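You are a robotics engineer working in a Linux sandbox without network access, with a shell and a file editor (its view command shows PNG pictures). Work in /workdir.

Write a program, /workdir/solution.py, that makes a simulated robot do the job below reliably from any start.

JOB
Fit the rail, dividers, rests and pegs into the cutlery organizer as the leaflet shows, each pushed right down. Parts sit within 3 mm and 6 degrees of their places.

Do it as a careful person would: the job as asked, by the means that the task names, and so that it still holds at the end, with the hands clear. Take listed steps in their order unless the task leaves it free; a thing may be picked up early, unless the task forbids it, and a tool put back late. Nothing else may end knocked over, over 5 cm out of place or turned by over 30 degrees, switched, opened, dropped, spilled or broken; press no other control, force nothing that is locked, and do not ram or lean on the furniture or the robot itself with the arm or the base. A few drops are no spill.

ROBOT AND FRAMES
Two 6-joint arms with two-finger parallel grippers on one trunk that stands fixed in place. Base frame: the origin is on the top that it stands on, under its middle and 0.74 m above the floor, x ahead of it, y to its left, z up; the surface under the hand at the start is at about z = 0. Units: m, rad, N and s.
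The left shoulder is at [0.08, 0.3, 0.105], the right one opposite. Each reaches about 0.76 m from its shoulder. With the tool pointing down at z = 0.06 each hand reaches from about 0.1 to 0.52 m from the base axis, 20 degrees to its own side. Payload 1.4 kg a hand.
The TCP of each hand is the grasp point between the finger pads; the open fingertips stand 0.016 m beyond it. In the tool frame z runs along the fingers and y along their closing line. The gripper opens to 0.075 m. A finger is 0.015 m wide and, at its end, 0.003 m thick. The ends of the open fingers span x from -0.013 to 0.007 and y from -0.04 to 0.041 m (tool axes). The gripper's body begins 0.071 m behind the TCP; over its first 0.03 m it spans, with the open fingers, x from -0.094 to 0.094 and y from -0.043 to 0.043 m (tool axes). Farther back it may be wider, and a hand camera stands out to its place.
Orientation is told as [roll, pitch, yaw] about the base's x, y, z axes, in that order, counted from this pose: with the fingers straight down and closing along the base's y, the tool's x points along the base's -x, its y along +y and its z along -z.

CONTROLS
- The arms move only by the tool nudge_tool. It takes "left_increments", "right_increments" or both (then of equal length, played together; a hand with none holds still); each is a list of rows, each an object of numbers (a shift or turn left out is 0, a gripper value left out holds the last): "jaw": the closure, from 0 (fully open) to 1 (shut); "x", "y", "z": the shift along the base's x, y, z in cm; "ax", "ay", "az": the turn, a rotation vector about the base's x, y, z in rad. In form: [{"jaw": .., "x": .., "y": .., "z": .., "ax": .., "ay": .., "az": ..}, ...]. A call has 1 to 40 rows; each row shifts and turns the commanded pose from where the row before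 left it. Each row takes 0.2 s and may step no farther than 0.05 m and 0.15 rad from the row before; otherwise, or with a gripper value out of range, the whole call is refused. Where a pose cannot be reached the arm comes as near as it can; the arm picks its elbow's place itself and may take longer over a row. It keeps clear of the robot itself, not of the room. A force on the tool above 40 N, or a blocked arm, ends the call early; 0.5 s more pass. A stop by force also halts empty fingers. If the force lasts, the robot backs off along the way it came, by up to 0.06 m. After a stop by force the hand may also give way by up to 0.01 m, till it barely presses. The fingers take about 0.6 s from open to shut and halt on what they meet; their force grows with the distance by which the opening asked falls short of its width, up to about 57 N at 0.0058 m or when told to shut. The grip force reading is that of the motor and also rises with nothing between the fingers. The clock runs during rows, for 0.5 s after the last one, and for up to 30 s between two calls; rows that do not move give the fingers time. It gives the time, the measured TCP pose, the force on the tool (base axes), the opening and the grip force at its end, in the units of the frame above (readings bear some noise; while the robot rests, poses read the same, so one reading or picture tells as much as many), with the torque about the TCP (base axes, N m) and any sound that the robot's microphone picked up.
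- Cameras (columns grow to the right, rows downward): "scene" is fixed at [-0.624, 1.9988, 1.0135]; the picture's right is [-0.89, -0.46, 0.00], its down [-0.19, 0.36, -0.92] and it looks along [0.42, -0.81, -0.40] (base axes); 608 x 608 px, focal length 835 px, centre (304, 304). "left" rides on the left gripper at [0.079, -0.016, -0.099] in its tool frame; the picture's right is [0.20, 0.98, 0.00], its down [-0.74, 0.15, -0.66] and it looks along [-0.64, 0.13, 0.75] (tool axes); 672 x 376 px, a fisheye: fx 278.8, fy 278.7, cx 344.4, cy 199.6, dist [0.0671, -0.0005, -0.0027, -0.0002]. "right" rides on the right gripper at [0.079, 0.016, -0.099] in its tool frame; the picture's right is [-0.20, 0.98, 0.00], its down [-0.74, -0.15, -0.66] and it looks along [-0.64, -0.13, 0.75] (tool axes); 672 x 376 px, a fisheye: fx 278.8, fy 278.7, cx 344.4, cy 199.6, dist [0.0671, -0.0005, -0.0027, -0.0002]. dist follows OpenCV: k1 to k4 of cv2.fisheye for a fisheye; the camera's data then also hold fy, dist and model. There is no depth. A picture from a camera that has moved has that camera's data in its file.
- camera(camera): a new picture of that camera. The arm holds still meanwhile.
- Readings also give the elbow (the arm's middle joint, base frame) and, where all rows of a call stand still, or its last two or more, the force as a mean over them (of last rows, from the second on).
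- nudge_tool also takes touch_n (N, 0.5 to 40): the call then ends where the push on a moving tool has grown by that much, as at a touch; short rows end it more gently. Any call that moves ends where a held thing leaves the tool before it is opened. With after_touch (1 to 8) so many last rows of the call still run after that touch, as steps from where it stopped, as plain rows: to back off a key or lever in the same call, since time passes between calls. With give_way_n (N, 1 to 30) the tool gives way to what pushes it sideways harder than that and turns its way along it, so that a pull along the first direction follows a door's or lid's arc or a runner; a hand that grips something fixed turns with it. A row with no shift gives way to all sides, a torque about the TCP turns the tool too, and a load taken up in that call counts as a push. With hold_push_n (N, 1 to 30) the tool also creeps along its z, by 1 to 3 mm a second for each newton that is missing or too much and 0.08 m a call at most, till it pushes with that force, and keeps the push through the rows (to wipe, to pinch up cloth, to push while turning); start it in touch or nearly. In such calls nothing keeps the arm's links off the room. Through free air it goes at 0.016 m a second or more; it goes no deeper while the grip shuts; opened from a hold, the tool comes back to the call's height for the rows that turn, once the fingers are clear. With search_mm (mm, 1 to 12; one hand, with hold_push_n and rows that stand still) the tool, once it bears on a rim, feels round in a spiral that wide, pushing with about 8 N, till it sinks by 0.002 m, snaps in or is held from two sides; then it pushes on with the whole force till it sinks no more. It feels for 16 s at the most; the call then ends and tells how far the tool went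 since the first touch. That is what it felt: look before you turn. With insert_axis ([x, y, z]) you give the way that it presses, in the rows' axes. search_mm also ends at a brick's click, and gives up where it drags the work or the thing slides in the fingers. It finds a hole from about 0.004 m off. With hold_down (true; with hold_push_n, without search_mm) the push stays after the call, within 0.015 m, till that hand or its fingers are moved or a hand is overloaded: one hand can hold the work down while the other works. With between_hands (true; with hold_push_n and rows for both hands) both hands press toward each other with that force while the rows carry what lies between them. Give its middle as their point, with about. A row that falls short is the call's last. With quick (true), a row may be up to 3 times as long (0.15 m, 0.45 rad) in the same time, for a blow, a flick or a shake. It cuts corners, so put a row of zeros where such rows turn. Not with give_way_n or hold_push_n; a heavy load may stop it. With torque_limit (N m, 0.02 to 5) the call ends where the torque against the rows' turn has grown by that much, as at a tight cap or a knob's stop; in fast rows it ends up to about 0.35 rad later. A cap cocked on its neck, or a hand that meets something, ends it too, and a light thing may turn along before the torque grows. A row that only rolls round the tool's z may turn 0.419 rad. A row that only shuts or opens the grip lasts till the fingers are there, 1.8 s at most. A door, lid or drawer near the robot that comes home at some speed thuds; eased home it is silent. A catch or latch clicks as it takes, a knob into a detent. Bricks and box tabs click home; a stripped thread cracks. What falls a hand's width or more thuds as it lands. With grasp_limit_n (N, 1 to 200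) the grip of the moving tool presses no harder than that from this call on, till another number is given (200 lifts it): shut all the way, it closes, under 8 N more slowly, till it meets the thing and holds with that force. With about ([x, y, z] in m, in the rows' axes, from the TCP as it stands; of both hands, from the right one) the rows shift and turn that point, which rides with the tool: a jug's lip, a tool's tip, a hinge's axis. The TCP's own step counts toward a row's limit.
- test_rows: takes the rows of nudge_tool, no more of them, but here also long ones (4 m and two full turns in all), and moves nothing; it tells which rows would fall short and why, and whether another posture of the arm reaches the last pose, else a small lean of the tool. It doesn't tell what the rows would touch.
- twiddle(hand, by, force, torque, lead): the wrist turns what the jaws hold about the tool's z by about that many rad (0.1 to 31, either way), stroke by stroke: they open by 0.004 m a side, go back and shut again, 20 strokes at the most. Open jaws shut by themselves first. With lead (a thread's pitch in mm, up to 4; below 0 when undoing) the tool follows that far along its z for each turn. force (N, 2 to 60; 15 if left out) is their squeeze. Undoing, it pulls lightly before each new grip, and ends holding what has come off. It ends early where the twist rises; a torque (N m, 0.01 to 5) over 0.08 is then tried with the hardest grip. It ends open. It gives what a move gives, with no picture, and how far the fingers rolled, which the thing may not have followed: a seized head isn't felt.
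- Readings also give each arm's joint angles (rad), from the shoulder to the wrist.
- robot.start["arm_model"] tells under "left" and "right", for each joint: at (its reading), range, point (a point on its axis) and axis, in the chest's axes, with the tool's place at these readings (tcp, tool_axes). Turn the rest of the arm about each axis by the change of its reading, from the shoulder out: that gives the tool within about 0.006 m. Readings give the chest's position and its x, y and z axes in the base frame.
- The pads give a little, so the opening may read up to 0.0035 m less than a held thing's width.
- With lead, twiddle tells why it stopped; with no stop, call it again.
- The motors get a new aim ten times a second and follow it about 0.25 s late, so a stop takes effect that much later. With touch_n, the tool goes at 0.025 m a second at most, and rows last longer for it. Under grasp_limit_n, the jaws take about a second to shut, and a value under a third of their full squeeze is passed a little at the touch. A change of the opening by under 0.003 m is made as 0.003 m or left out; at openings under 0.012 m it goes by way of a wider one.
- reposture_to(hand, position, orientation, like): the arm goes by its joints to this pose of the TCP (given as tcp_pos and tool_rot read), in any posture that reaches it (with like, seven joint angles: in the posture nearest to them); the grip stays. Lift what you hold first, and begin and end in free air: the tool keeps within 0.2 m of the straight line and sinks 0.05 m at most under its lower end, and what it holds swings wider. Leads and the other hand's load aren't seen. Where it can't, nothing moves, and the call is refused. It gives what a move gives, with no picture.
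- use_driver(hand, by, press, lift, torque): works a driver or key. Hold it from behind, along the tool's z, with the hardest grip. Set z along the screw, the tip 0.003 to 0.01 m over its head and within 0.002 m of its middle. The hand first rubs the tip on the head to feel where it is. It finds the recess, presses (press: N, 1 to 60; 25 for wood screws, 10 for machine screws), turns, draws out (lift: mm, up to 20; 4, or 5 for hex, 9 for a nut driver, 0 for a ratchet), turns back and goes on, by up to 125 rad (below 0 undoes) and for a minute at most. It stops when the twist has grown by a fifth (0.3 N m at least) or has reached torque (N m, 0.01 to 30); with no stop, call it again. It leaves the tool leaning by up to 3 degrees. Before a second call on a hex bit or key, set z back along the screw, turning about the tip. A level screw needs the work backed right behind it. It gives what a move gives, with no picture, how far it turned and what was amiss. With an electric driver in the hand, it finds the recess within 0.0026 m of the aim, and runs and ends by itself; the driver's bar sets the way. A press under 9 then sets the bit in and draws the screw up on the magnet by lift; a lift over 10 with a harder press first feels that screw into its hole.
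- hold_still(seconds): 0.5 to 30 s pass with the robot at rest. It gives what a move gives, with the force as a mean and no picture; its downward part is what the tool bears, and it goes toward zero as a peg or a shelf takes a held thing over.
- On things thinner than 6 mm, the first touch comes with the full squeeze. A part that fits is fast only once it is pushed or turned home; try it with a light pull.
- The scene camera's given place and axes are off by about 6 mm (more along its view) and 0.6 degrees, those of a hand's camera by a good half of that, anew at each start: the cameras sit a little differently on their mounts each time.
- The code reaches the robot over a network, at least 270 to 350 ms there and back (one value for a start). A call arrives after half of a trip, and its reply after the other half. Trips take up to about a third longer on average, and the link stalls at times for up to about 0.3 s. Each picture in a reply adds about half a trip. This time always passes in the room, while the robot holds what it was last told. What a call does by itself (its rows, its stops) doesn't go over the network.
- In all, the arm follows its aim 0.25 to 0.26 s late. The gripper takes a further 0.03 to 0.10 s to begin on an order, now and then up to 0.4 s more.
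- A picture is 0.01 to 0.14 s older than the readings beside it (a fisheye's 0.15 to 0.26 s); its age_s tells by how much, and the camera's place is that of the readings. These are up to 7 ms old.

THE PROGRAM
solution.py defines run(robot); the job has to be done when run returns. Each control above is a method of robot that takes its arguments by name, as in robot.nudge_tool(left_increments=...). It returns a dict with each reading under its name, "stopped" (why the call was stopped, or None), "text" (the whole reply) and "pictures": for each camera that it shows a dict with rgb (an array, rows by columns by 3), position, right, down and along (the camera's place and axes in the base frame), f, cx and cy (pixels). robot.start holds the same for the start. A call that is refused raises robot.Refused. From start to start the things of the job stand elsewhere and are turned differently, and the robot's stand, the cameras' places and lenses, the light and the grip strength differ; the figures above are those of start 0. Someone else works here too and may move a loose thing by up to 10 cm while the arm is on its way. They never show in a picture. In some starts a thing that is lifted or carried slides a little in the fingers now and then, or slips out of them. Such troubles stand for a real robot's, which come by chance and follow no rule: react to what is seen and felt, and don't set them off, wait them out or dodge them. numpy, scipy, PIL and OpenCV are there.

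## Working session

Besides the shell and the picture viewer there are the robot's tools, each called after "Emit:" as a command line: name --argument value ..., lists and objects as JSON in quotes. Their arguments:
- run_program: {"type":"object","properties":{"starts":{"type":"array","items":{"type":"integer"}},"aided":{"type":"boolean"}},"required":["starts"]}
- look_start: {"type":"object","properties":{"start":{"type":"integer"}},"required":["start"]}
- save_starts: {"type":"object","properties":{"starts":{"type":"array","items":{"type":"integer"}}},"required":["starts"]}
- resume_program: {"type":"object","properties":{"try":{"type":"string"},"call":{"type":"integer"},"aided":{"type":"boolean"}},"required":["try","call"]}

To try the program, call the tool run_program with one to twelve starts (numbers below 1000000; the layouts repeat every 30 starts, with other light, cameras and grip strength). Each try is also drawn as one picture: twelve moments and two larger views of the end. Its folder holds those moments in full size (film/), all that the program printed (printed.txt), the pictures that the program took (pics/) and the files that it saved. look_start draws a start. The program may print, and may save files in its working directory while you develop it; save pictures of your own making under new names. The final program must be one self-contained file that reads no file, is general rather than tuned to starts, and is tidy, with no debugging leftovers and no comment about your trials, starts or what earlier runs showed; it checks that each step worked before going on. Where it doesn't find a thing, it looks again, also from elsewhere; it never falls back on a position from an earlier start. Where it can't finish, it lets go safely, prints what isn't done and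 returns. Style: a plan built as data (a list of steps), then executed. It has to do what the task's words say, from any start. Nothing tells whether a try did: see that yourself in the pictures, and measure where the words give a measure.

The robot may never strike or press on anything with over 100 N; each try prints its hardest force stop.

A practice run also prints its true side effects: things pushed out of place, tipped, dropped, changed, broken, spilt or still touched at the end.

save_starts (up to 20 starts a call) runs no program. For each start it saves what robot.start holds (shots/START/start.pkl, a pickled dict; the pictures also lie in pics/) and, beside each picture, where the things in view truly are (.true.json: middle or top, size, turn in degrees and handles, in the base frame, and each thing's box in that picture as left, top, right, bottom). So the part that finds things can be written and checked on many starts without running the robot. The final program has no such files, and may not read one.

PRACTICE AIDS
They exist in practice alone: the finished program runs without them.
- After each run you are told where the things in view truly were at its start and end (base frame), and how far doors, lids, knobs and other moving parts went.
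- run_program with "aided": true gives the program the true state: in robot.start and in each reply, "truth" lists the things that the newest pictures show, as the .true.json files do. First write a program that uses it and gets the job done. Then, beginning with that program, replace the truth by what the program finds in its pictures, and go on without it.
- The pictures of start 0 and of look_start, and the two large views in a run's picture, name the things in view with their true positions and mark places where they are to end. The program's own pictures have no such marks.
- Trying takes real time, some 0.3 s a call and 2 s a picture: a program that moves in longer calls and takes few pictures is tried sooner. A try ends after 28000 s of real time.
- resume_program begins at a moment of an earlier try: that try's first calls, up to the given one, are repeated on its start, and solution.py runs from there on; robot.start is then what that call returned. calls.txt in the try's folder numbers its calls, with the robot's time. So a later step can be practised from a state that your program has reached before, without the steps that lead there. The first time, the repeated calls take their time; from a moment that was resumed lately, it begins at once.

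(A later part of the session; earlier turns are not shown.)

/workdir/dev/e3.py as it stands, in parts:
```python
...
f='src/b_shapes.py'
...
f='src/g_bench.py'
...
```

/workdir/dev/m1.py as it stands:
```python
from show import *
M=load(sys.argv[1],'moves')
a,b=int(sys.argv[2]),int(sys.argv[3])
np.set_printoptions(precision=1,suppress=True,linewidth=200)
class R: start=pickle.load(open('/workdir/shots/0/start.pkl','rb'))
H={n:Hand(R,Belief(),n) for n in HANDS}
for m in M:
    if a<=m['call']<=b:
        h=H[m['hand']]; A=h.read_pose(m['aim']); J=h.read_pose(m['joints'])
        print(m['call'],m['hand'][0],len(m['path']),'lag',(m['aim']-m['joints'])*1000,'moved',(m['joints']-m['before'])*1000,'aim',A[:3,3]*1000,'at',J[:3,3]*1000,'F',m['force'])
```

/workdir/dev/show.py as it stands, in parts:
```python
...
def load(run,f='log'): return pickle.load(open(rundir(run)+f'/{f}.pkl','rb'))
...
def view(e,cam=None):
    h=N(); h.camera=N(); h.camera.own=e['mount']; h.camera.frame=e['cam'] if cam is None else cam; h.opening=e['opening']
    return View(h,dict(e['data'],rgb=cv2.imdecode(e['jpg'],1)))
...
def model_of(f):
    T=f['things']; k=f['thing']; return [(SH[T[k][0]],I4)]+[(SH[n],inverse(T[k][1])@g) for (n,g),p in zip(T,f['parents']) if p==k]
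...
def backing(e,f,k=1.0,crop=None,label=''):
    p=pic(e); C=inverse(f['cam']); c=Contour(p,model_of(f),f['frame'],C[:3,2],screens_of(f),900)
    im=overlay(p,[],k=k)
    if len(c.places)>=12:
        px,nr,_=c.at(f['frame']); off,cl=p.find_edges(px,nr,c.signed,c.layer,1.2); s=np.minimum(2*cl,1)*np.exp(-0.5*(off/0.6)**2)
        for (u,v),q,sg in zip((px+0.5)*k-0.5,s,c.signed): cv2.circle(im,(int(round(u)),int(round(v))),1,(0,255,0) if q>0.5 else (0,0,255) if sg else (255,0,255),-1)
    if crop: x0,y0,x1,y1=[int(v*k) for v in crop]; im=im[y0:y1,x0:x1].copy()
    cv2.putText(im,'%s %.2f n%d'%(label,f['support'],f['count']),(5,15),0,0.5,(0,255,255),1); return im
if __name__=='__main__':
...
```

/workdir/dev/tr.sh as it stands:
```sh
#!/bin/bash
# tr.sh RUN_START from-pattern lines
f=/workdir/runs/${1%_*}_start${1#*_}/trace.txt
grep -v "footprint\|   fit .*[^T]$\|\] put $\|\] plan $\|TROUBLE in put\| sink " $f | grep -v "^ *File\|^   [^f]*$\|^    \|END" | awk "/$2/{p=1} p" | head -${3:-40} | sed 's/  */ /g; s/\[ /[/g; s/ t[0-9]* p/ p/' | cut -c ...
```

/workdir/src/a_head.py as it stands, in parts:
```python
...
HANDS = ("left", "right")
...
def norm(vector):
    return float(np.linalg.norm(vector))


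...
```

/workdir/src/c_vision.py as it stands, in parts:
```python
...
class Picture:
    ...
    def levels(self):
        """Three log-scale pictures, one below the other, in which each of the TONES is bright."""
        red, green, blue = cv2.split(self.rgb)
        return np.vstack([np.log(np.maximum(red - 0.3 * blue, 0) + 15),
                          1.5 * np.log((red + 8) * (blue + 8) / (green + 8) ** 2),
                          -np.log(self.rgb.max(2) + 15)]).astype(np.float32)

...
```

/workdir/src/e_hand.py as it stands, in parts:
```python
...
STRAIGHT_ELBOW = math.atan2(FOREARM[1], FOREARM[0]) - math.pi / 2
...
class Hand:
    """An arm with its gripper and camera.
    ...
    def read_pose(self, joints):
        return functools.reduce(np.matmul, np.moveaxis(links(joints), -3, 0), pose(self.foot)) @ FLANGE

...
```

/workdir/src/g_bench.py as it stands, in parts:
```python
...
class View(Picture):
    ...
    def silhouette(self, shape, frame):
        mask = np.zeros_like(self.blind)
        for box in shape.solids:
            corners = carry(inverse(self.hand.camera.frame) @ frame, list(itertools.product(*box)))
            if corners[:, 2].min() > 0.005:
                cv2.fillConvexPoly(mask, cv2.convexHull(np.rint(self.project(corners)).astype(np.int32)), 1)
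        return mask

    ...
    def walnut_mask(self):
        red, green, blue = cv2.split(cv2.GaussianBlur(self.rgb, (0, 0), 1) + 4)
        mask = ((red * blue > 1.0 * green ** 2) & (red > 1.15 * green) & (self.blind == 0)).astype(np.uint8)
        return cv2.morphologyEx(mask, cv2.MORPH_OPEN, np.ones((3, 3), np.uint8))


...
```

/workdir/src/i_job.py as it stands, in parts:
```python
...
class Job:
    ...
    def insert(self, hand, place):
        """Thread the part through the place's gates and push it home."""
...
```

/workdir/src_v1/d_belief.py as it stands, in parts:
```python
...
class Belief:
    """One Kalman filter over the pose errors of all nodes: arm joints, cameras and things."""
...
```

```bash
cd /workdir; awk '/= rest 1/{p=1} p' runs/018_start12/trace.txt | grep -v "footprint" | sed 's/  */ /g; s/\[ /[/g; s/ t[0-9]* p/ p/' | cut -c1-140 | head -60
```

```text
[290 p92] fit =========== rest 1
[290 p92] plan 
[290 p92] pick rest left cost 9.7 at [165.3 -102.6 10. ] tool [6. -0. 27.] tilt 0.20
[292 p93] fit board 0.71 n900 c3 [-0.9 -1.8 0.3 -0.2 0.2 -0.3] 
[292 p93] fit rest 0.68 n320 c10 [1.5 -3.1 -0.5 -0.1 0. 0. ] 
[297 p94] fit rest 0.68 n141 c1 [-0.9 -0.2 -0.4 -0. 0.9 0.3] 
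[299 p95] fit rest 0.77 n140 c1 [-0.2 -0.1 -0.2 -0. 0.1 0.1] 
[299 p95] pick done, slid [-0.1 -0.9 -0.4 -0.3 0.3 0.3] w17.3
[299 p95] put 
[299 p95] destination 0 organizer [321.7 372.9 15.1]
[300 p95] insert organizer [321.7 372.9 15.1]
[301 p96] fit organizer 0.79 n900 c2 [-0.7 -0. -1.3 -0.1 0.2 0.3] 
[301 p96] fit rest 0.71 n136 c3 [-0.1 -0. 0.2 -0. -0. -0. ] 
[301 p96] watch [1.1 -0.2 83. 1.1 -0.7 83.4] F[2.4 0.7 0.8] w17.3
[303 p97] fit organizer 0.78 n900 c4 [0.9 -0.4 0.1 -0.1 0.1 -0.1] 
[303 p97] fit rest 0.60 n134 c1 [-0. 0.1 -0. 0. -0. -0.1] 
[303 p97] watch [-1.1 0.3 49.1 -1.1 0.3 49. ] F[-1.6 0.4 -1.3] w17.3
[308 p97] sink read [-0.3 0.3 -6.9 -0.3 0.5 -7. ] F[-0.9 0.7 0.7] trim [0.1 -4.1 -1.9 0.1 2.3 -0.1]
[308 p97] thread gate 44 jams 0 read [-0.2 0.3 37.1 -0.2 0.5 37. ] F[-0.9 0.7 0.7] ok
[309 p98] fit organizer 0.78 n900 c0 [-0.1 0.1 -0.1 -0. 0. 0. ] 
[309 p98] fit rest 0.57 n134 c1 [-0. -0. 0.1 -0.1 -0. -0.1] 
[309 p98] watch [-0.1 0.3 37.2 -0.1 0.4 37. ] F[-0.9 0.7 0.7] w17.3
[311 p99] fit organizer 0.79 n900 c2 [-0.4 0.7 -0. -0. 0. 0.2] 
[311 p99] fit rest 0.73 n25 c1 [-0.1 0. 0.1 -0. -0. -0. ] 
[311 p99] watch [0.5 -0.9 13.7 0.5 -0.9 13.7] F[2.5 0.5 0.7] w17.3
[316 p99] sink read [1.2 -0.4 -1.6 1.2 -0.8 -1.7] F[0.3 0.8 8. ] trim [0.8 -4.4 -0.4 -3.5 2.5 2.9]
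[316 p99] thread gate 10 jams 0 read [1.2 -0.5 8.4 1.2 -0.8 8.3] F[0.3 0.8 8. ] JAM
[318 p100] fit organizer 0.78 n900 c2 [0.5 -0.3 -0.5 -0.1 0.2 -0.2] 
[318 p100] fit rest 0.86 n25 c1 [-0.1 0. 0.1 -0. -0. -0. ] 
[318 p100] watch [0.5 -0.6 13.3 0.5 -0.8 13.4] F[-0.7 0.2 -1.9] w17.3
[322 p100] sink read [-0.2 -0.4 -5.5 -0.2 -0.3 -5.6] F[-0.7 -0.3 -0.1] trim [0.1 -4.9 0.7 -4.2 2.6 3.6]
[322 p100] thread gate 10 jams 1 read [-0.8 0.2 4.5 -0.8 0.2 4.4] F[-0.7 -0.3 -0.1] ok
[325 p100] sink read [-1.3 -0.2 -0.4 -1.3 0. -0.7] F[1.3 0.1 7.5] trim [0.1 -4.9 0.7 -4.2 2.6 3.6]
[327 p101] fit organizer 0.78 n900 c5 [-0.1 1. 0.5 0.1 -0.1 0.2] 
[327 p101] fit rest 0.59 n12 c0 [-0. -0. 0. 0. 0. 0.] REJECT
[327 p101] fit rest 0.84 n19 c3 [-0.3 -0. 5.2 0. 10.5 0. ] REJECT
[327 p101] TROUBLE in insert it can't be seen how the rest lies in the fingers
[327 p101] TROUBLE in put it can't be seen how the rest lies in the fingers
[327 p101] back_off 
[330 p101] put 
[330 p101] destination 0 organizer [321.7 372.9 15.1]
[332 p101] insert organizer [321.7 372.9 15.1]
[333 p102] fit organizer 0.78 n900 c2 [1.3 -0.9 0.1 -0.1 -0. -0.3] 
[333 p102] fit rest 0.81 n131 c0 [0.1 -0. -0.1 0. -0. 0.1] 
[333 p102] watch [2.7 -0.3 84.4 2.7 0.4 84.6] F[0.3 0.5 0.5] w17.3
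[336 p103] fit organizer 0.76 n900 c2 [-0.1 -0.1 -0.1 -0.2 0. 0. ] 
[336 p103] fit rest 0.76 n131 c0 [-0. -0. -0.1 -0. -0. 0. ] 
[336 p103] watch [-0.6 -0.2 48.1 -0.6 -0.2 48.1] F[-2.4 -0.4 -1.8] w17.3
[340 p103] sink read [0.2 -0.5 -6.4 0.2 -0.6 -6.4] F[-0.3 -0.6 -0.7] trim [-0.2 2.3 -0.4 4. -2.8 -4.5]
[340 p103] thread gate 44 jams 0 read [0.1 -0.5 37.6 0.1 -0.5 37.6] F[-0.3 -0.6 -0.7] ok
[341 p104] fit organizer 0.72 n900 c3 [-0.6 0.5 -0.1 0. 0.1 0.1] 
[341 p104] fit rest 0.60 n127 c0 [0. 0. -0. -0. -0. 0.] 
[341 p104] watch [-0.4 -0.1 37.6 -0.4 -0.2 37.5] F[-0.3 -0.6 -0.7] w17.3
[343 p105] fit organizer 0.68 n900 c2 [0.3 -0.8 0.4 -0.1 -0.1 -0.1] 
[343 p105] fit rest 0.78 n35 c1 [-0. -0. 0.1 0. 0. 0. ] 
[343 p105] watch [-1.1 -0.2 14. -1.1 -0.4 13.9] F[-0.2 0.4 -0.3] w17.3
[347 p105] sink read [0.8 -0.3 -2.6 0.8 -0.1 -2.6] F[-1. -1.4 12.8] trim [-1.7 -0.2 1.5 2.7 -4.2 -5.4]
[347 p105] thread gate 10 jams 0 read [0.8 -0.3 7.4 0.8 -0.1 7.4] F[-1. -1.4 12.8] JAM
[349 p106] fit organizer 0.69 n900 c1 [-0.2 0.4 0.1 -0. -0.2 0.1] 
[349 p106] fit rest 0.68 n31 c0 [-0. -0. 0. 0. 0. 0.] 
```

```bash
cd /workdir; awk '/= long divider 1/{p=1} p' runs/018_start7/trace.txt | grep -v "footprint" | sed 's/  */ /g; s/\[ /[/g; s/ t[0-9]* p/ p/' | cut -c1-140 | head -50
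```

```text
[54 p20] fit =========== long divider 1
[54 p20] plan 
[54 p20] pick long divider left cost 14.2 at [299.9 684. 6. ] tool [14.6 0. 35. ] tilt 0.10
[56 p21] fit rack 0.80 n900 c5 [-1.9 0.5 0.5 -0.5 0.2 -0.1] 
[56 p21] fit long divider 0.78 n309 c0 [0. -0. 0. 0. -0. -0.] 
[62 p22] fit rack 0.72 n900 c4 [0.9 -1. 0.4 -0.1 0.1 0.2] 
[62 p22] fit long divider 0.89 n140 c1 [-0. -0. 0.1 0.2 -0. -0.2] 
[64 p23] fit long divider 0.87 n140 c1 [0. -0.1 0.1 -0. -0.1 0. ] 
[64 p23] pick done, slid [-0.2 0.1 0.1 -0.3 -0.2 -1. ] w5.4
[64 p23] put 
[64 p23] destination 0 organizer [300.3 443.2 15.2]
[65 p23] insert organizer [300.3 443.2 15.2]
[66 p24] fit organizer 0.68 n900 c13 [-2.6 -6. -0. -0.7 0.3 -0.6] 
[66 p24] fit long divider 0.12 n144 c0 [-0. 0. 0. -0. 0. 0.] REJECT
[66 p24] watch [27. -45.2 61.6 21.3 4.7 79.1] F[8.2 -1.8 1.7] w8.5
[68 p25] fit organizer 0.68 n900 c6 [-1.3 -2.6 -0.2 -0.4 0.1 -0.2] 
[68 p25] fit long divider 0.17 n181 c0 [0. 0. 0. -0. -0. 0.] REJECT
[68 p25] watch [20.1 -8.9 41.8 18.7 4.8 65. ] F[9.3 -2.3 -0.8] w13.4
[70 p26] fit organizer 0.68 n900 c1 [0.5 -1. -0.8 -0.3 -0.2 0.1] 
[70 p26] fit long divider 0.18 n191 c0 [-0. -0. -0. 0. 0. -0.] REJECT
[70 p26] watch [19.7 -5. 34.8 18.2 5.5 60.6] F[10.9 -3.2 14.7] w13.9
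[72 p27] fit organizer 0.68 n900 c0 [-0.9 0. -0.2 -0. 0. 0.1] 
[72 p27] fit long divider 0.17 n191 c0 [0. 0. 0. 0. -0. -0.] REJECT
[72 p27] watch [19. -4. 34.1 17.6 4.9 58.5] F[10.3 -3.4 14.4] w14.3
[74 p28] fit organizer 0.69 n900 c0 [-0.3 0.1 0.1 0. 0. -0.1] 
[74 p28] fit long divider 0.17 n192 c0 [0. 0.1 0.1 -0. -0.1 0. ] REJECT
[74 p28] watch [18.6 -3.8 33.4 17.3 4.7 57. ] F[11.9 -2.9 14.4] w14.3
[77 p28] sink read [17.5 -1.7 -14.6 16.3 3.8 9.4] F[7.4 -6.2 17.8] trim [0. 0. 0. 0. 0. 0.]
[77 p28] thread gate 44 jams 0 read [17.5 -1.7 29.4 16.3 3.8 53.4] F[7.4 -6.2 17.8] JAM
[79 p29] fit organizer 0.68 n900 c0 [0.4 0.5 1. 0.1 -0.1 0.1] 
[79 p29] fit long divider 0.15 n200 c0 [-0. 0. 0. -0. 0. -0.] REJECT
[79 p29] watch [23.5 4. 38.5 22.2 6.6 64.5] F[3.2 -6.3 -4.1] w14.5
[81 p30] fit organizer 0.66 n900 c2 [0.3 -1.2 -0.1 -0.2 -0.1 -0.2] 
[81 p30] fit long divider 0.17 n192 c0 [-0. 0. 0. 0. 0. -0.] REJECT
[81 p30] watch [22.7 5.7 30.2 21.4 7. 56.3] F[9.2 -1.8 6.2] w14.1
[83 p31] fit organizer 0.67 n900 c0 [-0.3 0.3 -0.4 -0. 0.1 0. ] 
[83 p31] fit long divider 0.19 n190 c0 [-0. -0. 0. 0. 0. -0.] REJECT
[83 p31] watch [22.6 6.1 29.5 21.1 7.3 56.4] F[8.4 -2.3 6.4] w13.9
[85 p32] fit organizer 0.67 n900 c0 [-0.1 -0.4 0. -0. 0. -0. ] 
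[85 p32] fit long divider 0.18 n187 c0 [0. 0. 0. -0. -0. 0.] REJECT
[85 p32] watch [22.6 6.4 30.1 21.2 7. 56. ] F[10.7 -1.6 6.5] w14.1
[87 p33] fit organizer 0.66 n900 c0 [0.1 0.2 -0.1 -0. -0. 0. ] 
[87 p33] fit long divider 0.18 n190 c0 [0. -0. 0. -0. -0. -0.] REJECT
[87 p33] watch [22.7 6.9 30. 21.4 7.5 56.2] F[10.3 -1.2 9.1] w13.9
[90 p33] sink read [21.6 9.5 -16.5 20.1 9. 10. ] F[13. -1.4 18.3] trim [0. 0. 0. 0. 0. 0.]
[90 p33] thread gate 44 jams 1 read [21.2 9.8 27.5 19.8 9.3 54. ] F[13. -1.4 18.3] JAM
[92 p34] fit organizer 0.76 n900 c1 [1. 1.7 1. 0.4 -0.2 0.3] 
[92 p34] fit long divider 0.92 n135 c13 [-1.9 -0.3 3. -0.1 3.1 0. ] WIDE 
[92 p34] watch [-17.4 40.2 83. -23.3 -4.7 53.2] F[-2.4 -1.2 -1.8] w5.4
[97 p35] fit organizer 0.75 n900 c2 [0.7 0.4 -0.4 -0. -0. -0. ] 
```

```bash
cd /workdir/dev; python3 show.py 018_7 1 23 24 25 34; python3 m1.py 018_7 63 68 | cut -c1-220
```

```text
154
63 l 21 lag [  3.4  -0.2 -10.1   5.3  -0.5  -1.3] moved [  -6.  -20. -118.  145.    0.    2.] aim [289.5 686.2  86.7] at [290.2 684.4  83.9] F [-0.4 -0.3 -1.7]
65 l 26 lag [  -1.1   -5.6   10.9   49.    68.7 -184. ] moved [ -696.  -226.   162.   157.    35. -2096.] aim [317.8 442.9 122.4] at [337.6 431.4 120.2] F [ 8.2 -1.8  1.7]
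67 l 8 lag [  1.8  22.8 -39.  103.5  15.6 -54.9] moved [  -2.  -33.  106. -100.   67. -140.] aim [314.1 444.4 110.4] at [329.3 445.8 103.3] F [ 9.3 -2.3 -0.8]
```

View /workdir/pics/a.png

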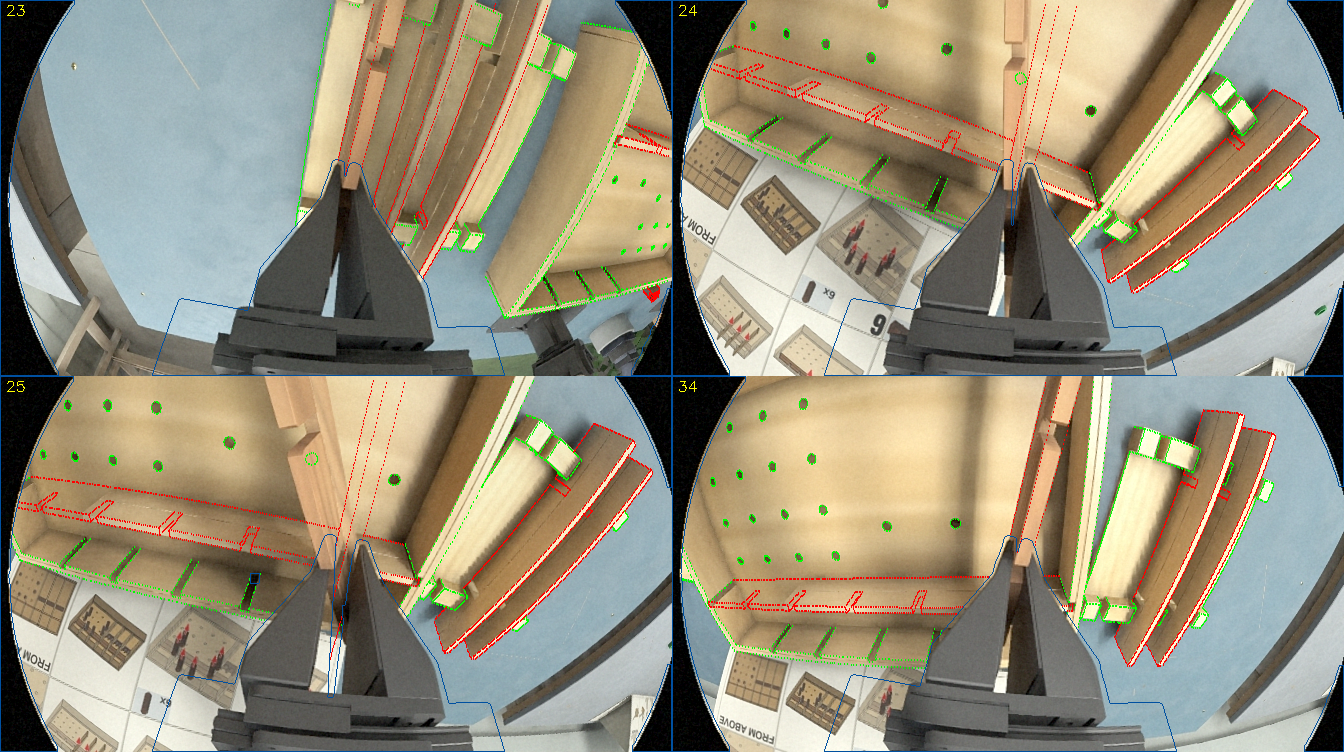

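```bash
cd /workdir/dev; grep -n "rack" ../runs/018_start7/trace.txt | head -12 | cut -c1-140; python3 - <<'EOF'
from show import *
import glob
for r in sorted(glob.glob('/workdir/runs/01[78]_start*')):
    run=r.split('/')[-1].replace('start',''); L=load(run)
    for i,e in enumerate(L[:16]):
        F=[(j,f) for j,f in enumerate(e['fits']) if f['thing']<3]
        if len(F)>=3: print(run,i,e['things'][F[0][1]['thing']][0],['%.2f n%d'%(f['support'],f['count']) for j,f in F[:3]])
EOF
```

```text
2:[4 t15 p2]    footprint rack 2.88 [310. 630.] 3
5:[7 t31 p3]    footprint rack 1.17 [240. -25.] 90
8:[9 t38 p4]    footprint rack 1.26 [295. -25.] 12
11:[11 t47 p5]    footprint rack 1.55 [255. -10.] -90
16:[14 t63 p6] find_fixture rack [310. 630.]
17:[16 t69 p7]    footprint rack 2.61 [305. 625.] 3
18:[16 t69 p7]    fit rack 0.81 n900 c5 [ 3.1 -4.2  5.  -1.1 -0.3 -2.4]  
35:[30 t115 p13]    fit rack 0.79 n900 c2 [ 0.5  2.   0.  -0.1 -0.  -0.3]  
37:[33 t122 p14]    fit rack 0.70 n900 c3 [-0.  -0.1 -0.  -0.3  0.1 -0. ]  
64:[56 t186 p21]    fit rack 0.80 n900 c5 [-1.9  0.5  0.5 -0.5  0.2 -0.1]  
66:[62 t200 p22]    fit rack 0.72 n900 c4 [ 0.9 -1.   0.4 -0.1  0.1  0.2]  
448:[477 t1401 p153] END rack [299.9 628.5  10.4] yaw -179.1 tilt 0.1
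017_1 6 organizer ['0.30 n900', '0.32 n900', '0.30 n900']
017_1 7 organizer ['0.84 n900', '0.62 n900', '0.84 n900']
017_1 8 rack ['0.86 n900', '0.75 n899', '0.86 n899']
017_1 9 board ['0.75 n900', '0.22 n900', '0.74 n900']
017_12 6 organizer ['0.84 n900', '0.63 n900', '0.84 n900']
017_12 7 rack ['0.83 n900', '0.79 n893', '0.83 n900']
017_12 8 board ['0.75 n900', '0.23 n900', '0.75 n900']
017_2 6 organizer ['0.81 n900', '0.56 n900', '0.81 n900']
017_2 7 rack ['0.84 n900', '0.74 n900', '0.84 n900']
017_2 8 board ['0.70 n900', '0.21 n900', '0.70 n900']
017_9 6 organizer ['0.90 n900', '0.71 n900', '0.90 n900']
017_9 7 rack ['0.86 n900', '0.82 n900', '0.86 n900']
017_9 8 board ['0.73 n900', '0.25 n900', '0.73 n900']
018_1 6 organizer ['0.30 n900', '0.34 n900', '0.34 n900']
018_1 7 organizer ['0.84 n900', '0.62 n900', '0.84 n900']
018_1 8 rack ['0.81 n900', '0.72 n899', '0.82 n900']
018_1 9 board ['0.74 n900', '0.23 n900', '0.75 n900']
018_12 6 organizer ['0.83 n900', '0.62 n900', '0.84 n900']
018_12 7 rack ['0.80 n900', '0.78 n900', '0.80 n900']
018_12 8 board ['0.75 n900', '0.24 n900', '0.75 n900']
018_2 6 organizer ['0.80 n900', '0.55 n899', '0.80 n900']
018_2 7 rack ['0.76 n900', '0.67 n900', '0.76 n900']
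018_2 8 board ['0.70 n900', '0.22 n900', '0.70 n900']
018_3 6 organizer ['0.92 n900', '0.75 n900', '0.92 n900']
018_3 7 rack ['0.83 n900', '0.75 n900', '0.83 n899']
018_3 8 board ['0.76 n900', '0.27 n900', '0.75 n900']
018_4 6 organizer ['0.90 n900', '0.64 n900', '0.90 n900']
018_4 7 rack ['0.76 n899', '0.64 n900', '0.76 n900']
018_4 8 board ['0.38 n900', '0.77 n900', '0.77 n900']
018_5 6 organizer ['0.91 n900', '0.78 n900', '0.91 n900']
018_5 7 rack ['0.80 n900', '0.74 n900', '0.80 n899']
018_5 8 board ['0.38 n900', '0.66 n900', '0.66 n900']
018_6 6 organizer ['0.68 n900', '0.91 n900', '0.92 n900']
018_6 7 rack ['0.77 n899', '0.73 n900', '0.77 n900']
018_6 8 board ['0.73 n900', '0.19 n900', '0.72 n900']
018_7 6 organizer ['0.92 n900', '0.67 n900', '0.92 n900']
018_7 7 rack ['0.81 n900', '0.82 n900', '0.81 n900']
018_7 8 board ['0.76 n900', '0.27 n900', '0.77 n900']
```

```bash
cd /workdir/dev; python3 - <<'EOF'
from show import *
import glob
for r in sorted(glob.glob('/workdir/runs/018_start*')):
    run=r.split('/')[-1].replace('start',''); L=load(run)
    for i,e in enumerate(L[:16]):
        F=[f for j,f in enumerate(e['fits']) if f['thing']==1]
        if len(F)>=3:
            out=[]
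            for f in F[:2]:
                v=view(e,f['cam']); W=v.walnut_mask()
                m=sum(v.silhouette(s,f['cam']@f['frame']@l) for s,l in model_of(f) if s.tone=='walnut')*(v.blind==0)>0
                out.append('%.2f %.2f %.2f'%(f['support'],W[m].mean(),v.levels[376:752][m].mean()))
            print(run,out)
EOF
cd ..; dev/tr.sh 018_1 "= long divider 3" 30; dev/tr.sh 018_5 "= cross rail" 32
```

```text
018_1 ['0.81 0.02 -0.12', '0.72 0.00 -0.13']
018_12 ['0.80 0.01 -0.12', '0.78 0.00 -0.16']
018_2 ['0.76 0.01 -0.13', '0.67 0.00 -0.16']
018_3 ['0.83 0.00 -0.17', '0.75 0.00 -0.18']
018_4 ['0.76 0.00 -0.07', '0.64 0.00 -0.18']
018_5 ['0.80 0.10 -0.10', '0.74 0.00 -0.12']
018_6 ['0.77 0.00 -0.14', '0.73 0.00 -0.25']
018_7 ['0.81 0.00 -0.20', '0.82 0.00 -0.25']
[154 p52] fit =========== long divider 3
[154 p52] pick long divider left cost 17.3 at [303.9 562.4 6. ] tool [-72.9 0. 35. ] tilt 0.10
[161 p55] pick done, slid [-0.1 -0.3 0.3 -0.7 -0.1 1. ] w5.3
[161 p55] destination 0 organizer [329.7 294.1 15.2]
[162 p55] insert organizer [329.7 294.1 15.2]
[163 p56] watch [-6.9 -0.1 71.1 -8.8 2.5 40.6] F[-4.8 -0.1 -1.9] w5.3
[163 p56] TROUBLE in insert the left arm is at the end of its reach
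[163 p56] back_off 
[164 p56] destination 23 None [160. 509. 0.]
[165 p56] insert None [160. 509. 0.]
[166 p57] watch [-1.7 -1.6 63.5 -1.7 -2.4 65.7] F[-0.6 -2.4 -0.4] w5.3
[168 p58] watch [0.7 0.1 6.1 0.7 -0.5 8.1] F[0.8 3.3 0. ] w5.3
[177 p59] pick long divider left cost 9.9 at [160.9 509.2 0. ] tool [102. 0. 35.] tilt 0.05
[185 p62] pick done, slid [-0.3 0.4 -0. -0.2 -0.3 -1.1] w5.3
[185 p62] destination 0 organizer [328.7 294.6 15.2]
[186 p62] STOP/SOUND stopped in row 5 (left hand): the held thing left the tool; the commanded pose is now the measured one ["left joints allow a turn
[186 p62] back_off 
[188 p62] find long divider
[188 p62] find_part long divider [174.8 505.7 89.8]
[190 p63] fit board 0.00 n0 c0 [0. 0. 0. -0. 0. -0.] REJECT
[194 p65] fit board 0.02 n31 c0 [1. 0.3 0.9 -0.1 -0. 0.1] REJECT
[206 p69] fit board 0.00 n0 c0 [0. 0. 0. -0. -0. -0.] REJECT
[214 p73] fit board 0.00 n0 c0 [0. 0. 0. -0. -0. -0.] REJECT
[218 p75] fit board 0.00 n0 c0 [-0. 0. 0. -0. -0. 0.] REJECT
[221 p76] TROUBLE in find_part a long divider can't be found
[221 p76] TROUBLE in find a long divider can't be found
[221 p76] back_off 
[221 p76] find long divider
[221 p76] find_part long divider [0. 0. -1000.]
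[235 p81] fit board 0.00 n0 c0 [-0. 0. 0. 0. -0. -0.] REJECT
[38 p17] fit =========== cross rail
[38 p17] pick rail left cost 8.7 at [355.3 184.8 6. ] tool [-94.5 0. 35. ] tilt 0.50
[47 p20] pick done, slid [-0.2 0.4 -0. -0.1 -0. -1.4] w5.3
[47 p20] destination 0 organizer [389.2 -187. 15.2]
[48 p20] insert organizer [389.2 -187. 15.2]
[49 p21] watch [-3.4 -3.7 73.7 -3.5 0.1 72.8] F[-4. 3.8 -2.8] w5.3
[54 p22] watch [0.7 -1.1 48.6 0.6 -3.8 42.1] F[3.4 -3. 0.9] w5.3
[57 p23] watch [0.4 1. 49.3 0.3 1. 50.9] F[4. -3.4 1.1] w5.3
[63 p24] watch [1.1 -0.1 36.9 1. 0.2 39.3] F[-0.3 -0.1 -0.7] w5.3
[63 p24] thread gate 44 jams 0 read [1.1 -0.1 36.9 1. 0.2 39.3] F[-0.3 -0.1 -0.7] ok
[67 p25] watch [2.8 -0.6 4. 1.6 1.3 33.6] F[-4.6 4.1 -1.4] w5.3
[67 p25] TROUBLE in insert the rail won't go right down
[67 p25] back_off 
[69 p25] destination 0 organizer [391. -186.1 15.2]
[70 p25] insert organizer [391. -186.1 15.2]
[71 p26] watch [1.9 1.4 54.6 1.9 1. 59.9] F[-4. 4.7 -2.9] w5.3
[76 p27] watch [0.6 -0.3 46.4 0.6 -1.5 44.5] F[3.5 -4. 0.4] w5.3
[84 p28] watch [1.9 0.3 35.8 1.9 -1.4 38.7] F[3.2 -3.6 0.9] w5.3
[84 p28] thread gate 44 jams 0 read [1.9 0.3 35.8 1.9 -1.4 38.7] F[3.2 -3.6 0.9] ok
[89 p29] watch [8.9 2.2 6.2 7.7 -0. 36. ] F[-4.5 4.4 -1.4] w5.3
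[89 p29] TROUBLE in insert the rail won't go right down
[89 p29] back_off 
[91 p29] destination 1 rack [354.4 184.5 6. ]
[92 p29] insert rack [354.4 184.5 6. ]
[93 p30] watch [-3.2 0.6 67.1 -3.3 -5.3 68.3] F[0.4 0.1 1. ] w5.3
[97 p31] watch [0.4 -0.4 19.4 0.4 0.3 20.3] F[0.7 -0.4 0.9] w5.3
[102 p32] watch [0.6 0.6 5.5 0.6 0. 6.3] F[2.2 -0.5 0.4] w5.3
[102 p32] thread gate 15 jams 0 read [0.6 0.6 5.5 0.6 0. 6.3] F[2.2 -0.5 0.4] ok
[106 p33] watch [-0.1 0.3 0.9 -0.1 -1. 2.1] F[-1.2 1.9 -1.6] w5.3
[109 p34] pick rail left cost 10.2 at [354.3 183. 6. ] tool [-40.5 0. 35. ] tilt 0.62
[117 p37] pick done, slid [-0.5 0.3 0.3 2.3 -0.2 -2.4] w5.3
[117 p37] destination 0 organizer [389.7 -185.8 15.2]
```

```bash
cd /workdir; for s in 1 2 12 3 4 5 6; do echo -n "$s: "; awk '/=====/{n=$(NF-1) $NF} /\] insert/{p=$5} /JAM/{c[n"@"p"/"$6]++} END{for(k in c) printf "%s=%d ",k,c[k]; print ""}' runs/018_start$s/trace.txt; done; dev/tr.sh 018_5 "p37. destination" 400 | grep "thread\|pick\|TROUBLE\|destin" | head -34; cd dev;  python3 show.py 018_7 1 7r 7
```

```text
1: divider1@organizer/22=1 
2: divider2@organizer/44=1 divider3@organizer/22=4 rest1@organizer/10=1 divider3@organizer/44=7 divider2@organizer/22=1 
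12: rest1@organizer/10=5 
3: crossrail@organizer/44=1 divider3@organizer/44=1 
4: divider2@organizer/44=2 divider3@organizer/22=1 
5: crossrail@organizer/44=20 rest1@organizer/10=2 
6: rest3@organizer/10=2 peg4@organizer/10=5 
[117 p37] destination 0 organizer [389.7 -185.8 15.2]
[139 p42] thread gate 44 jams 0 read [3.3 2.5 41. 3.3 1.8 43.7] F[-2.6 2. -0.7] JAM
[170 p48] thread gate 44 jams 1 read [2.2 1.1 40.3 2.2 0.9 43.5] F[0.5 0.2 -0.8] JAM
[182 p51] thread gate 44 jams 2 read [2.5 1.5 39.8 2.4 2.3 44. ] F[-2.2 0.9 -1.7] JAM
[202 p55] thread gate 44 jams 3 read [3.2 3.3 41. 3.2 1.6 45.5] F[-3.3 4.5 -2.1] JAM
[214 p58] thread gate 44 jams 4 read [-0.8 1.8 44.9 -0.9 1.5 42. ] F[1.5 -1.8 3.4] JAM
[230 p62] thread gate 44 jams 5 read [3.7 1.1 42.4 3.6 0.5 47.6] F[-3.6 4.1 -2.7] JAM
[249 p67] thread gate 44 jams 6 read [3.7 1.7 37.2 3.7 -1. 43.9] F[3.7 -5.3 1.8] JAM
[268 p72] thread gate 44 jams 7 read [3.1 0.9 38.6 3. -1.6 43.6] F[5.6 -4.3 1.5] JAM
[285 p76] thread gate 44 jams 8 read [4. 3.6 40. 4. 1.6 43.1] F[3.2 -2.9 1.3] JAM
[299 p80] thread gate 44 jams 9 read [-0.8 2.2 44.8 -0.8 1. 41.9] F[-4.9 6.7 0.1] JAM
[321 p86] thread gate 44 jams 10 read [6.8 3.6 38.9 6.7 -3.1 43.2] F[5. -5.4 1.4] JAM
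[339 p90] thread gate 44 jams 11 read [3.7 6.2 39.5 3.6 1. 43. ] F[0.4 -1.9 -0.3] JAM
[372 p96] thread gate 44 jams 12 read [1.6 5.1 42.2 1.5 -3.5 44.8] F[-3. 2.9 -1.7] JAM
[397 p102] thread gate 44 jams 13 read [5. 7.6 39.8 4.9 -1.4 43.1] F[4.7 -4.6 2.5] JAM
[425 p108] thread gate 44 jams 14 read [-1.6 9. 45.1 -1.8 -0.4 35.1] F[4.2 -4.5 2.6] JAM
[450 p114] thread gate 44 jams 15 read [2.3 7.6 42.3 2. -6.3 44.1] F[-4.2 4.6 -1.1] JAM
[450 p114] TROUBLE in insert the rail won't go in
[451 p114] destination 0 organizer [391.5 -186.1 15.1]
[461 p117] thread gate 44 jams 0 read [0.9 0.1 35.1 0.8 0.1 43.1] F[-0.2 2.9 1.6] JAM
[471 p120] thread gate 44 jams 1 read [0.9 0.6 37.8 0.8 0.7 42.8] F[-4.8 5.6 -1.2] JAM
[481 p123] thread gate 44 jams 2 read [3.7 2.7 37.9 3.7 -0.1 43.9] F[0.1 -0.5 -0.1] JAM
[492 p126] thread gate 44 jams 3 read [5.8 3.9 33.4 5.7 0.6 43.7] F[3.6 -3.7 2.5] JAM
[502 p129] thread gate 44 jams 4 read [-1.5 -0.9 32. -1.5 -0.9 30.4] F[-0.5 0.9 -2.8] ok
[513 p131] pick long divider right cost 7.2 at [302.2 61.7 6.1] tool [-58.3 0. 35. ] tilt 0.35
[521 p134] pick done, slid [0.2 0.4 -0.1 -0.9 -0. -0.8] w5.3
[521 p134] destination 0 organizer [327.4 -62.8 15.2]
[531 p137] thread gate 44 jams 0 read [0.6 0.4 35.5 0.6 -0.2 36.4] F[-1.8 -2.1 -1.6] ok
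[539 p140] thread gate 22 jams 0 read [-0.6 0.5 13. -0.6 -0.1 13.1] F[-0.8 -0.9 -0.9] ok
[547 p142] pick long divider right cost 7.3 at [298.4 103. 6.1] tool [-58.3 0. 35. ] tilt 0.35
[554 p145] pick done, slid [0.3 0.2 -0. -1.1 -0.1 -1.9] w5.3
[554 p145] destination 0 organizer [329. -120.2 15.1]
[565 p148] thread gate 44 jams 0 read [0.2 -0.4 34.3 0.2 -0.9 35.1] F[-0.4 -0.7 -0.6] ok
[573 p151] thread gate 22 jams 0 read [-0.2 -0.6 11.9 -0.2 -0.6 12.3] F[1.3 2.1 -0.9] ok
154
```

View /workdir/pics/a.png

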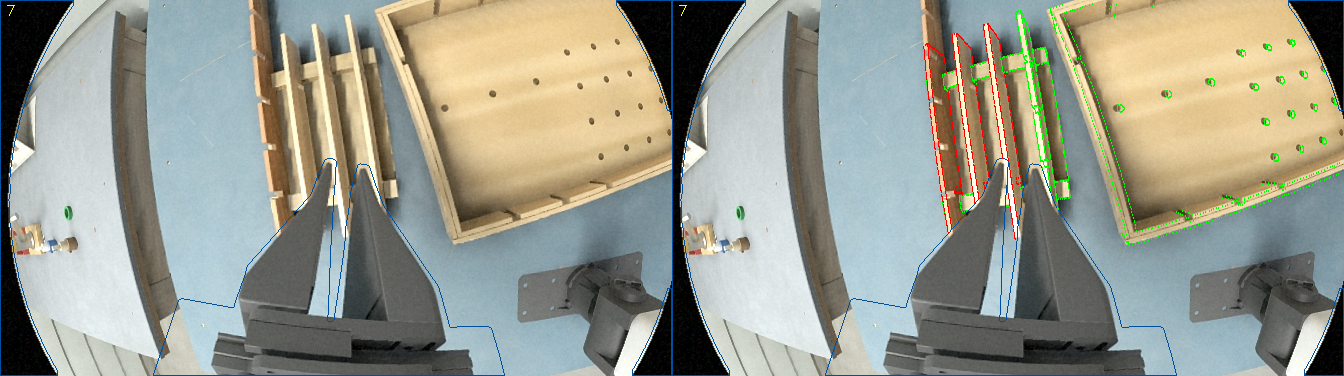

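```bash
cd /workdir/dev; sed -n '/p37. destination/,/p51. thread/p' ../runs/018_start5/trace.txt | sed 's/  */ /g; s/\[ /[/g; s/ t[0-9]* p/ p/' | grep -v "fit organizer" | cut -c1-130 | head -40;  python3 m1.py 018_5 118 140 | sed 's/  */ /g; s/\[ /[/g; s/moved.*aim/aim/' | cut -c1-200; python3 show.py 018_5 1 41 42
```

```text
[117 p37] destination 0 organizer [389.7 -185.8 15.2]
[118 p37] insert organizer [389.7 -185.8 15.2]
[119 p38] fit rail 0.78 n219 c12 [-0.1 -0.1 0. -0.1 0.1 -0.1] 
[119 p38] watch [-3.1 -0.4 49. -3.1 4. 49.7] F[-4.9 5.3 -2.7] w5.3
[121 p39] fit rail 0.82 n220 c9 [-0. -0.1 0. -0. 0. -0.1] 
[121 p39] watch [3. 0.3 49.8 3. -3.4 50.4] F[-4.8 5.2 -2.1] w5.3
[126 p40] fit rail 0.78 n221 c9 [-0. -0.1 0.1 -0. 0. -0.1] 
[126 p40] watch [2.3 1.3 51.3 2.3 0.6 54.6] F[1.9 -2.6 0.6] w5.3
[131 p41] fit rail 0.77 n222 c9 [-0. -0. 0.1 -0. 0. -0.1] 
[131 p41] watch [1. 0.1 52.2 1. 1. 53.7] F[-1. 1.6 -2.7] w5.3
[138 p41] sink read [3.8 1.8 -4.2 3.8 0.8 1.6] F[-2.6 2. -0.7] trim [-3.1 20. -20. 20. -1. -2.7]
[139 p42] fit rail 0.83 n224 c2 [-0.7 -0. -0.6 -0. 0.6 -0.1] WIDE 
[139 p42] watch [3.3 2.5 41. 3.3 1.8 43.7] F[-2.6 2. -0.7] w5.3
[139 p42] thread gate 44 jams 0 read [3.3 2.5 41. 3.3 1.8 43.7] F[-2.6 2. -0.7] JAM
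[141 p43] fit rail 0.80 n225 c3 [0. 0. -0.1 -0. 0. -0.1] 
[141 p43] watch [2.9 2.5 55.9 2.9 1.5 58.9] F[-5.1 4.6 -2.3] w5.3
[146 p44] fit rail 0.78 n225 c2 [-0. 0. 0. -0. -0. -0.] 
[146 p44] watch [3.5 1.9 54. 3.5 1.8 58.4] F[-4.5 4.2 -2.4] w5.3
[150 p45] fit rail 0.78 n226 c2 [0. 0. 0. -0. -0. -0.] 
[150 p45] watch [3.1 2.6 54.1 3.1 2. 60.3] F[-5. 4.7 -2. ] w5.3
[155 p46] fit rail 0.80 n226 c3 [-0. 0. 0.1 -0. -0. -0.1] 
[155 p46] watch [1.2 0.9 52. 1.2 0.5 55.2] F[-2. 3.4 -2.4] w5.3
[158 p47] fit rail 0.81 n226 c2 [-0. 0. 0. -0. -0. -0.] 
[158 p47] watch [2.6 2.2 53.2 2.6 1.5 57.8] F[-5.4 4.5 -2.3] w5.3
[169 p47] sink read [2.4 0.9 -3.5 2.4 0.6 -0.1] F[0.5 0.2 -0.8] trim [-3.3 20. -20. 20. 1.3 -2.7]
[170 p48] fit rail 0.84 n226 c0 [0.1 -0. 0.1 -0. -0. -0. ] 
[170 p48] watch [2.2 1.1 40.3 2.2 0.9 43.5] F[0.5 0.2 -0.8] w5.3
[170 p48] thread gate 44 jams 1 read [2.2 1.1 40.3 2.2 0.9 43.5] F[0.5 0.2 -0.8] JAM
[172 p49] fit rail 0.82 n226 c1 [0. 0. 0. -0. -0. -0.] 
[172 p49] watch [2.3 1.7 55.5 2.3 1.5 61.5] F[-4.8 4.8 -2.8] w5.3
[177 p50] fit rail 0.83 n227 c1 [-0. 0. 0. -0. -0. -0.] 
[177 p50] watch [-0.1 1. 50.2 -0.1 1.9 50.4] F[5.1 -6. 1.1] w5.3
[181 p50] sink read [2.5 2. -4.4 2.5 2.6 0.1] F[-2.2 0.9 -1.7] trim [-4.9 20. -20. 20. 3. -1.4]
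[182 p51] fit rail 0.81 n226 c8 [-0. -0. 0.1 -0. 0. -0.1] 
[182 p51] watch [2.5 1.5 39.8 2.4 2.3 44. ] F[-2.2 0.9 -1.7] w5.3
[182 p51] thread gate 44 jams 2 read [2.5 1.5 39.8 2.4 2.3 44. ] F[-2.2 0.9 -1.7] JAM
118 l 21 lag [-3.8 24.3 -49.6 30.8 -2.4 -8.9] aim [392.8 -157. 107.5] at [393.9 -154.8 106.9] F [-4.9 5.3 -2.7]
120 l 8 lag [2.5 -34.9 77. -42.7 3.2 3.5] aim [392.5 -158. 105.6] at [392.5 -160.7 108.3] F [-4.8 5.2 -2.1]
122 l 8 lag [3.1 -21.1 47.7 -24.9 1.2 4.8] aim [393.6 -157.7 106.2] at [393.4 -160.1 108.3] F [-5.2 3.7 -2.2]
123 l 8 lag [1.1 -9.4 27.3 -16.3 1.2 2.8] aim [393.6 -157.7 106.2] at [393.4 -158.6 108.7] F [1.4 -2.4 1.3]
124 l 8 lag [1. 0.3 22. -9.7 1.3 1.8] aim [393.6 -157.7 106.2] at [393.8 -159. 112.8] F [2.4 -2.1 0. ]
125 l 8 lag [1. -4.8 23.3 -7.9 1.3 -0.2] aim [393.6 -157.7 106.1] at [394.1 -159.5 110.6] F [1.9 -2.6 0.6]
127 l 8 lag [-1.3 -2.7 30. -11.4 -0.3 2.4] aim [393.3 -157.6 105.8] at [395.4 -158.6 113.2] F [-1.2 1.4 -0.2]
128 l 8 lag [-1.3 -3.8 20.1 -11.5 1.7 0.4] aim [393.3 -157.6 105.8] at [394. -157.7 109.5] F [4.3 -4.2 1. ]
129 l 8 lag [-1.3 -0.9 13.3 -6.6 1.7 3.4] aim [393.3 -157.6 105.8] at [394.2 -157.7 109.2] F [4. -5.2 1.1]
130 l 8 lag [0.7 -3. 23.5 -10.7 -3.3 -3.6] aim [393.3 -157.6 105.8] at [394.1 -158.4 110.9] F [-1. 1.6 -2.7]
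132 l 8 lag [-0.6 3.5 15. 0. -0.4 -3.1] aim [393.8 -157.6 105. ] at [395.5 -159.1 111.9] F [1.2 -1.3 -0.2]
133 l 8 lag [1.3 -3.7 18.5 -7.3 -2.3 -1.1] aim [393.8 -157.6 105. ] at [394.2 -158.8 108.4] F [-0.3 0.2 -1.8]
134 l 8 lag [1.3 -8.8 43.7 -16.4 -0.3 -3.1] aim [393.8 -157.6 105. ] at [395. -160.2 113.2] F [-0.4 -0.3 -0.2]
135 l 8 lag [1.3 -11.1 49.2 -19.7 -0.3 -1.1] aim [393.7 -157.6 105. ] at [395.2 -160.3 113.5] F [-6.2 5.4 -2.2]
136 l 19 lag [1.1 -4.1 26. -9.5 1.8 3. ] aim [393.6 -157.6 99.5] at [394.4 -159.7 105.1] F [3.1 -1.8 1. ]
137 l 8 lag [2.9 -2.9 32.2 -13. -0. -0.9] aim [393.5 -157.6 96.9] at [393.7 -160.4 104.9] F [-3.1 3.3 -1.4]
138 l 9 lag [0.8 -5.3 32.2 -9.6 5.1 -0.8] aim [393.5 -157.6 92.9] at [394.5 -160.8 100.2] F [-2.6 2. -0.7]
140 l 8 lag [1.2 -12.6 51.7 -19.6 4.9 0.8] aim [393.7 -157.6 107. ] at [394.7 -160.9 115.6] F [-5.1 4.6 -2.3]
251
```

View /workdir/pics/a.png

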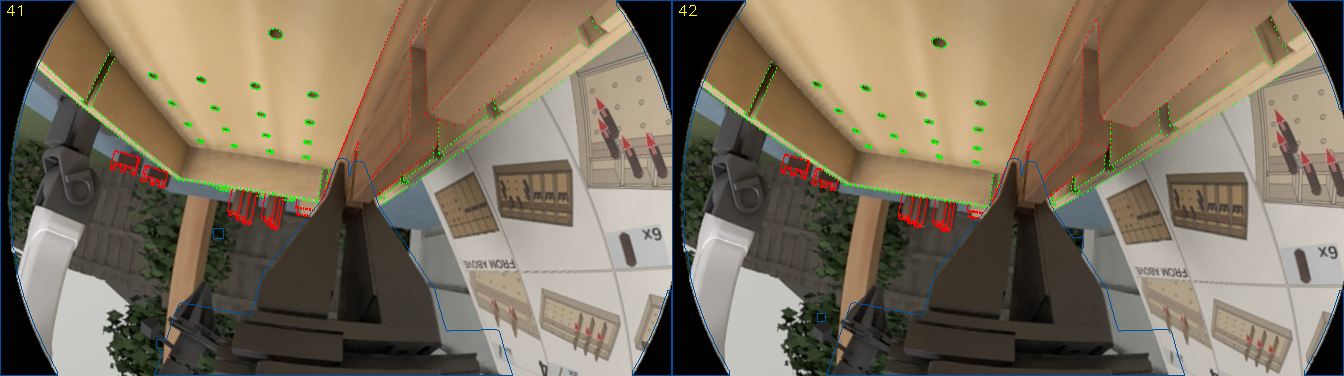

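```bash
cd /workdir/dev; cat > m2.py <<'EOF'
from show import *
np.set_printoptions(precision=2,suppress=True,linewidth=200)
class R: start=pickle.load(open('/workdir/shots/0/start.pkl','rb'))
H={n:Hand(R,Belief(),n) for n in HANDS}
rows=[]; ins=[]
for run in sys.argv[1:]:
    M=load(run,'moves')
    for a,m in zip(M,M[1:]):
        p=m['path']
        if len(p)<8 or norm(m['force'])>9: continue
        d=np.diff(p[:,0]); 
        if not (d[-3]*d[-4]<0 and abs(d[-4])>0.005): continue
        h=H[m['hand']]; A=h.read_pose(m['aim']); J=h.read_pose(m['joints'])
        if m['load'] and J[2,3]<0.1 and m['load'] not in('peg',) : continue
        if m['load']=='peg' and J[2,3]<0.08: continue
        rows.append([m['joints'][2]-STRAIGHT_ELBOW,*(J[:3,3]-A[:3,3])*1000,*(m['aim']-m['joints'])*1000])
R=np.array(rows)
for lo,hi in ((0,.4),(.4,.5),(.5,.6),(.6,.7),(.7,.8),(.8,1),(1,1.3),(1.3,1.7),(1.7,2.1),(2.1,3)):
    r=R[(R[:,0]>=lo)&(R[:,0]<hi)]
    if len(r): print(lo,hi,len(r),'rms',np.sqrt((r[:,1:]**2).mean(0)),'med',np.median(abs(r[:,1:4]),0))
EOF
python3 m2.py 018_1 018_2 018_3 018_4 018_5 018_6 018_12; python3 - <<'EOF'
import sys; sys.path.insert(0,'/workdir/dev')
from show import *
import re
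for s in (1,2,12,3,4,5,6):
    M={m['call']:m for m in load('018_%d'%s,'moves')}; out=[]
    for l in open('/workdir/runs/018_start%d/trace.txt'%s):
        if 'insert organizer' in l: out.append([M[int(l[1:].split()[0])]['load'][:2],0,0])
        if 'thread gate' in l and out:
            c=int(l[1:].split()[0]); m=M.get(c) or M.get(c-1); out[-1][1]=out[-1][1] or m['joints'][2]-STRAIGHT_ELBOW; out[-1][2]+='JAM' in l
    print(s,' '.join('%s:%.2f%s'%(a,b,'*%d'%c if c else '') for a,b,c in out))
EOF
```

```text
0 0.4 159 rms [ 1.66  1.32  5.75  1.37 29.56 76.02 50.06  2.03 18.9 ] med [1.42 0.97 5.76]
0.4 0.5 93 rms [ 1.34  1.15  5.14  1.39 20.11 55.27 37.94  2.26 16.62] med [1.02 0.69 4.87]
0.5 0.6 17 rms [ 1.18  1.31  3.91  1.09 11.64 33.01 22.26  4.39 16.4 ] med [0.57 0.69 2.36]
0.6 0.7 11 rms [1.   1.08 1.49 1.8  4.23 9.83 5.05 2.08 1.39] med [0.67 0.48 0.88]
0.7 0.8 3 rms [ 1.54  0.34  0.64  3.02 10.98 17.35 13.98  7.01  5.21] med [0.76 0.09 0.53]
0.8 1 18 rms [0.78 0.89 1.33 1.86 3.8  5.27 4.6  3.61 4.59] med [0.43 0.68 0.91]
1 1.3 34 rms [0.83 0.73 1.11 1.94 4.3  5.59 5.61 3.91 4.22] med [0.61 0.62 0.69]
1.3 1.7 56 rms [0.9  0.78 0.86 2.63 3.91 4.87 4.78 3.79 4.33] med [0.51 0.5  0.59]
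1.7 2.1 32 rms [1.   0.78 0.96 2.69 4.53 5.07 4.41 3.39 3.84] med [0.62 0.49 0.69]
2.1 3 36 rms [0.75 0.98 0.64 3.47 4.41 4.14 5.5  4.11 5.02] med [0.6  0.79 0.34]
1 ra:1.92 lo:1.03*1 lo:1.13 lo:0.00
2 ra:1.44 lo:2.11 lo:1.67*2 lo:1.49*11 lo:1.03 sh:0.85 sh:0.67 re:1.69 re:1.64*1
12 ra:1.50 ra:1.49 lo:1.99 lo:1.99 lo:1.93 sh:1.26 sh:1.09 re:1.75*1 re:1.73*1 re:1.75 re:1.74 re:1.82 re:1.71*3
3 ra:0.69*1 lo:1.73 lo:1.90 lo:2.03*1 sh:1.49 sh:1.51 re:1.36 re:1.29 re:1.58 re:1.58 re:1.27 re:1.27
4 ra:2.04 lo:1.49 lo:1.33*2 lo:1.16 lo:1.20*1 sh:1.75 sh:1.65 re:1.88 re:1.81 re:1.89 re:1.81
5 ra:0.69 ra:0.51 ra:0.43*16 ra:0.58*4 lo:1.63 lo:1.81 lo:1.95 sh:1.36 sh:1.39 re:1.19 re:1.23*2 re:0.88 re:0.85 re:0.85
6 ra:1.42 lo:1.87 lo:1.91 lo:1.93 sh:1.44 sh:1.13 re:1.58 re:1.67 re:1.66*2 pe:1.64 pe:1.49 pe:1.79 pe:1.58*5 pe:1.97 pe:1.08
```

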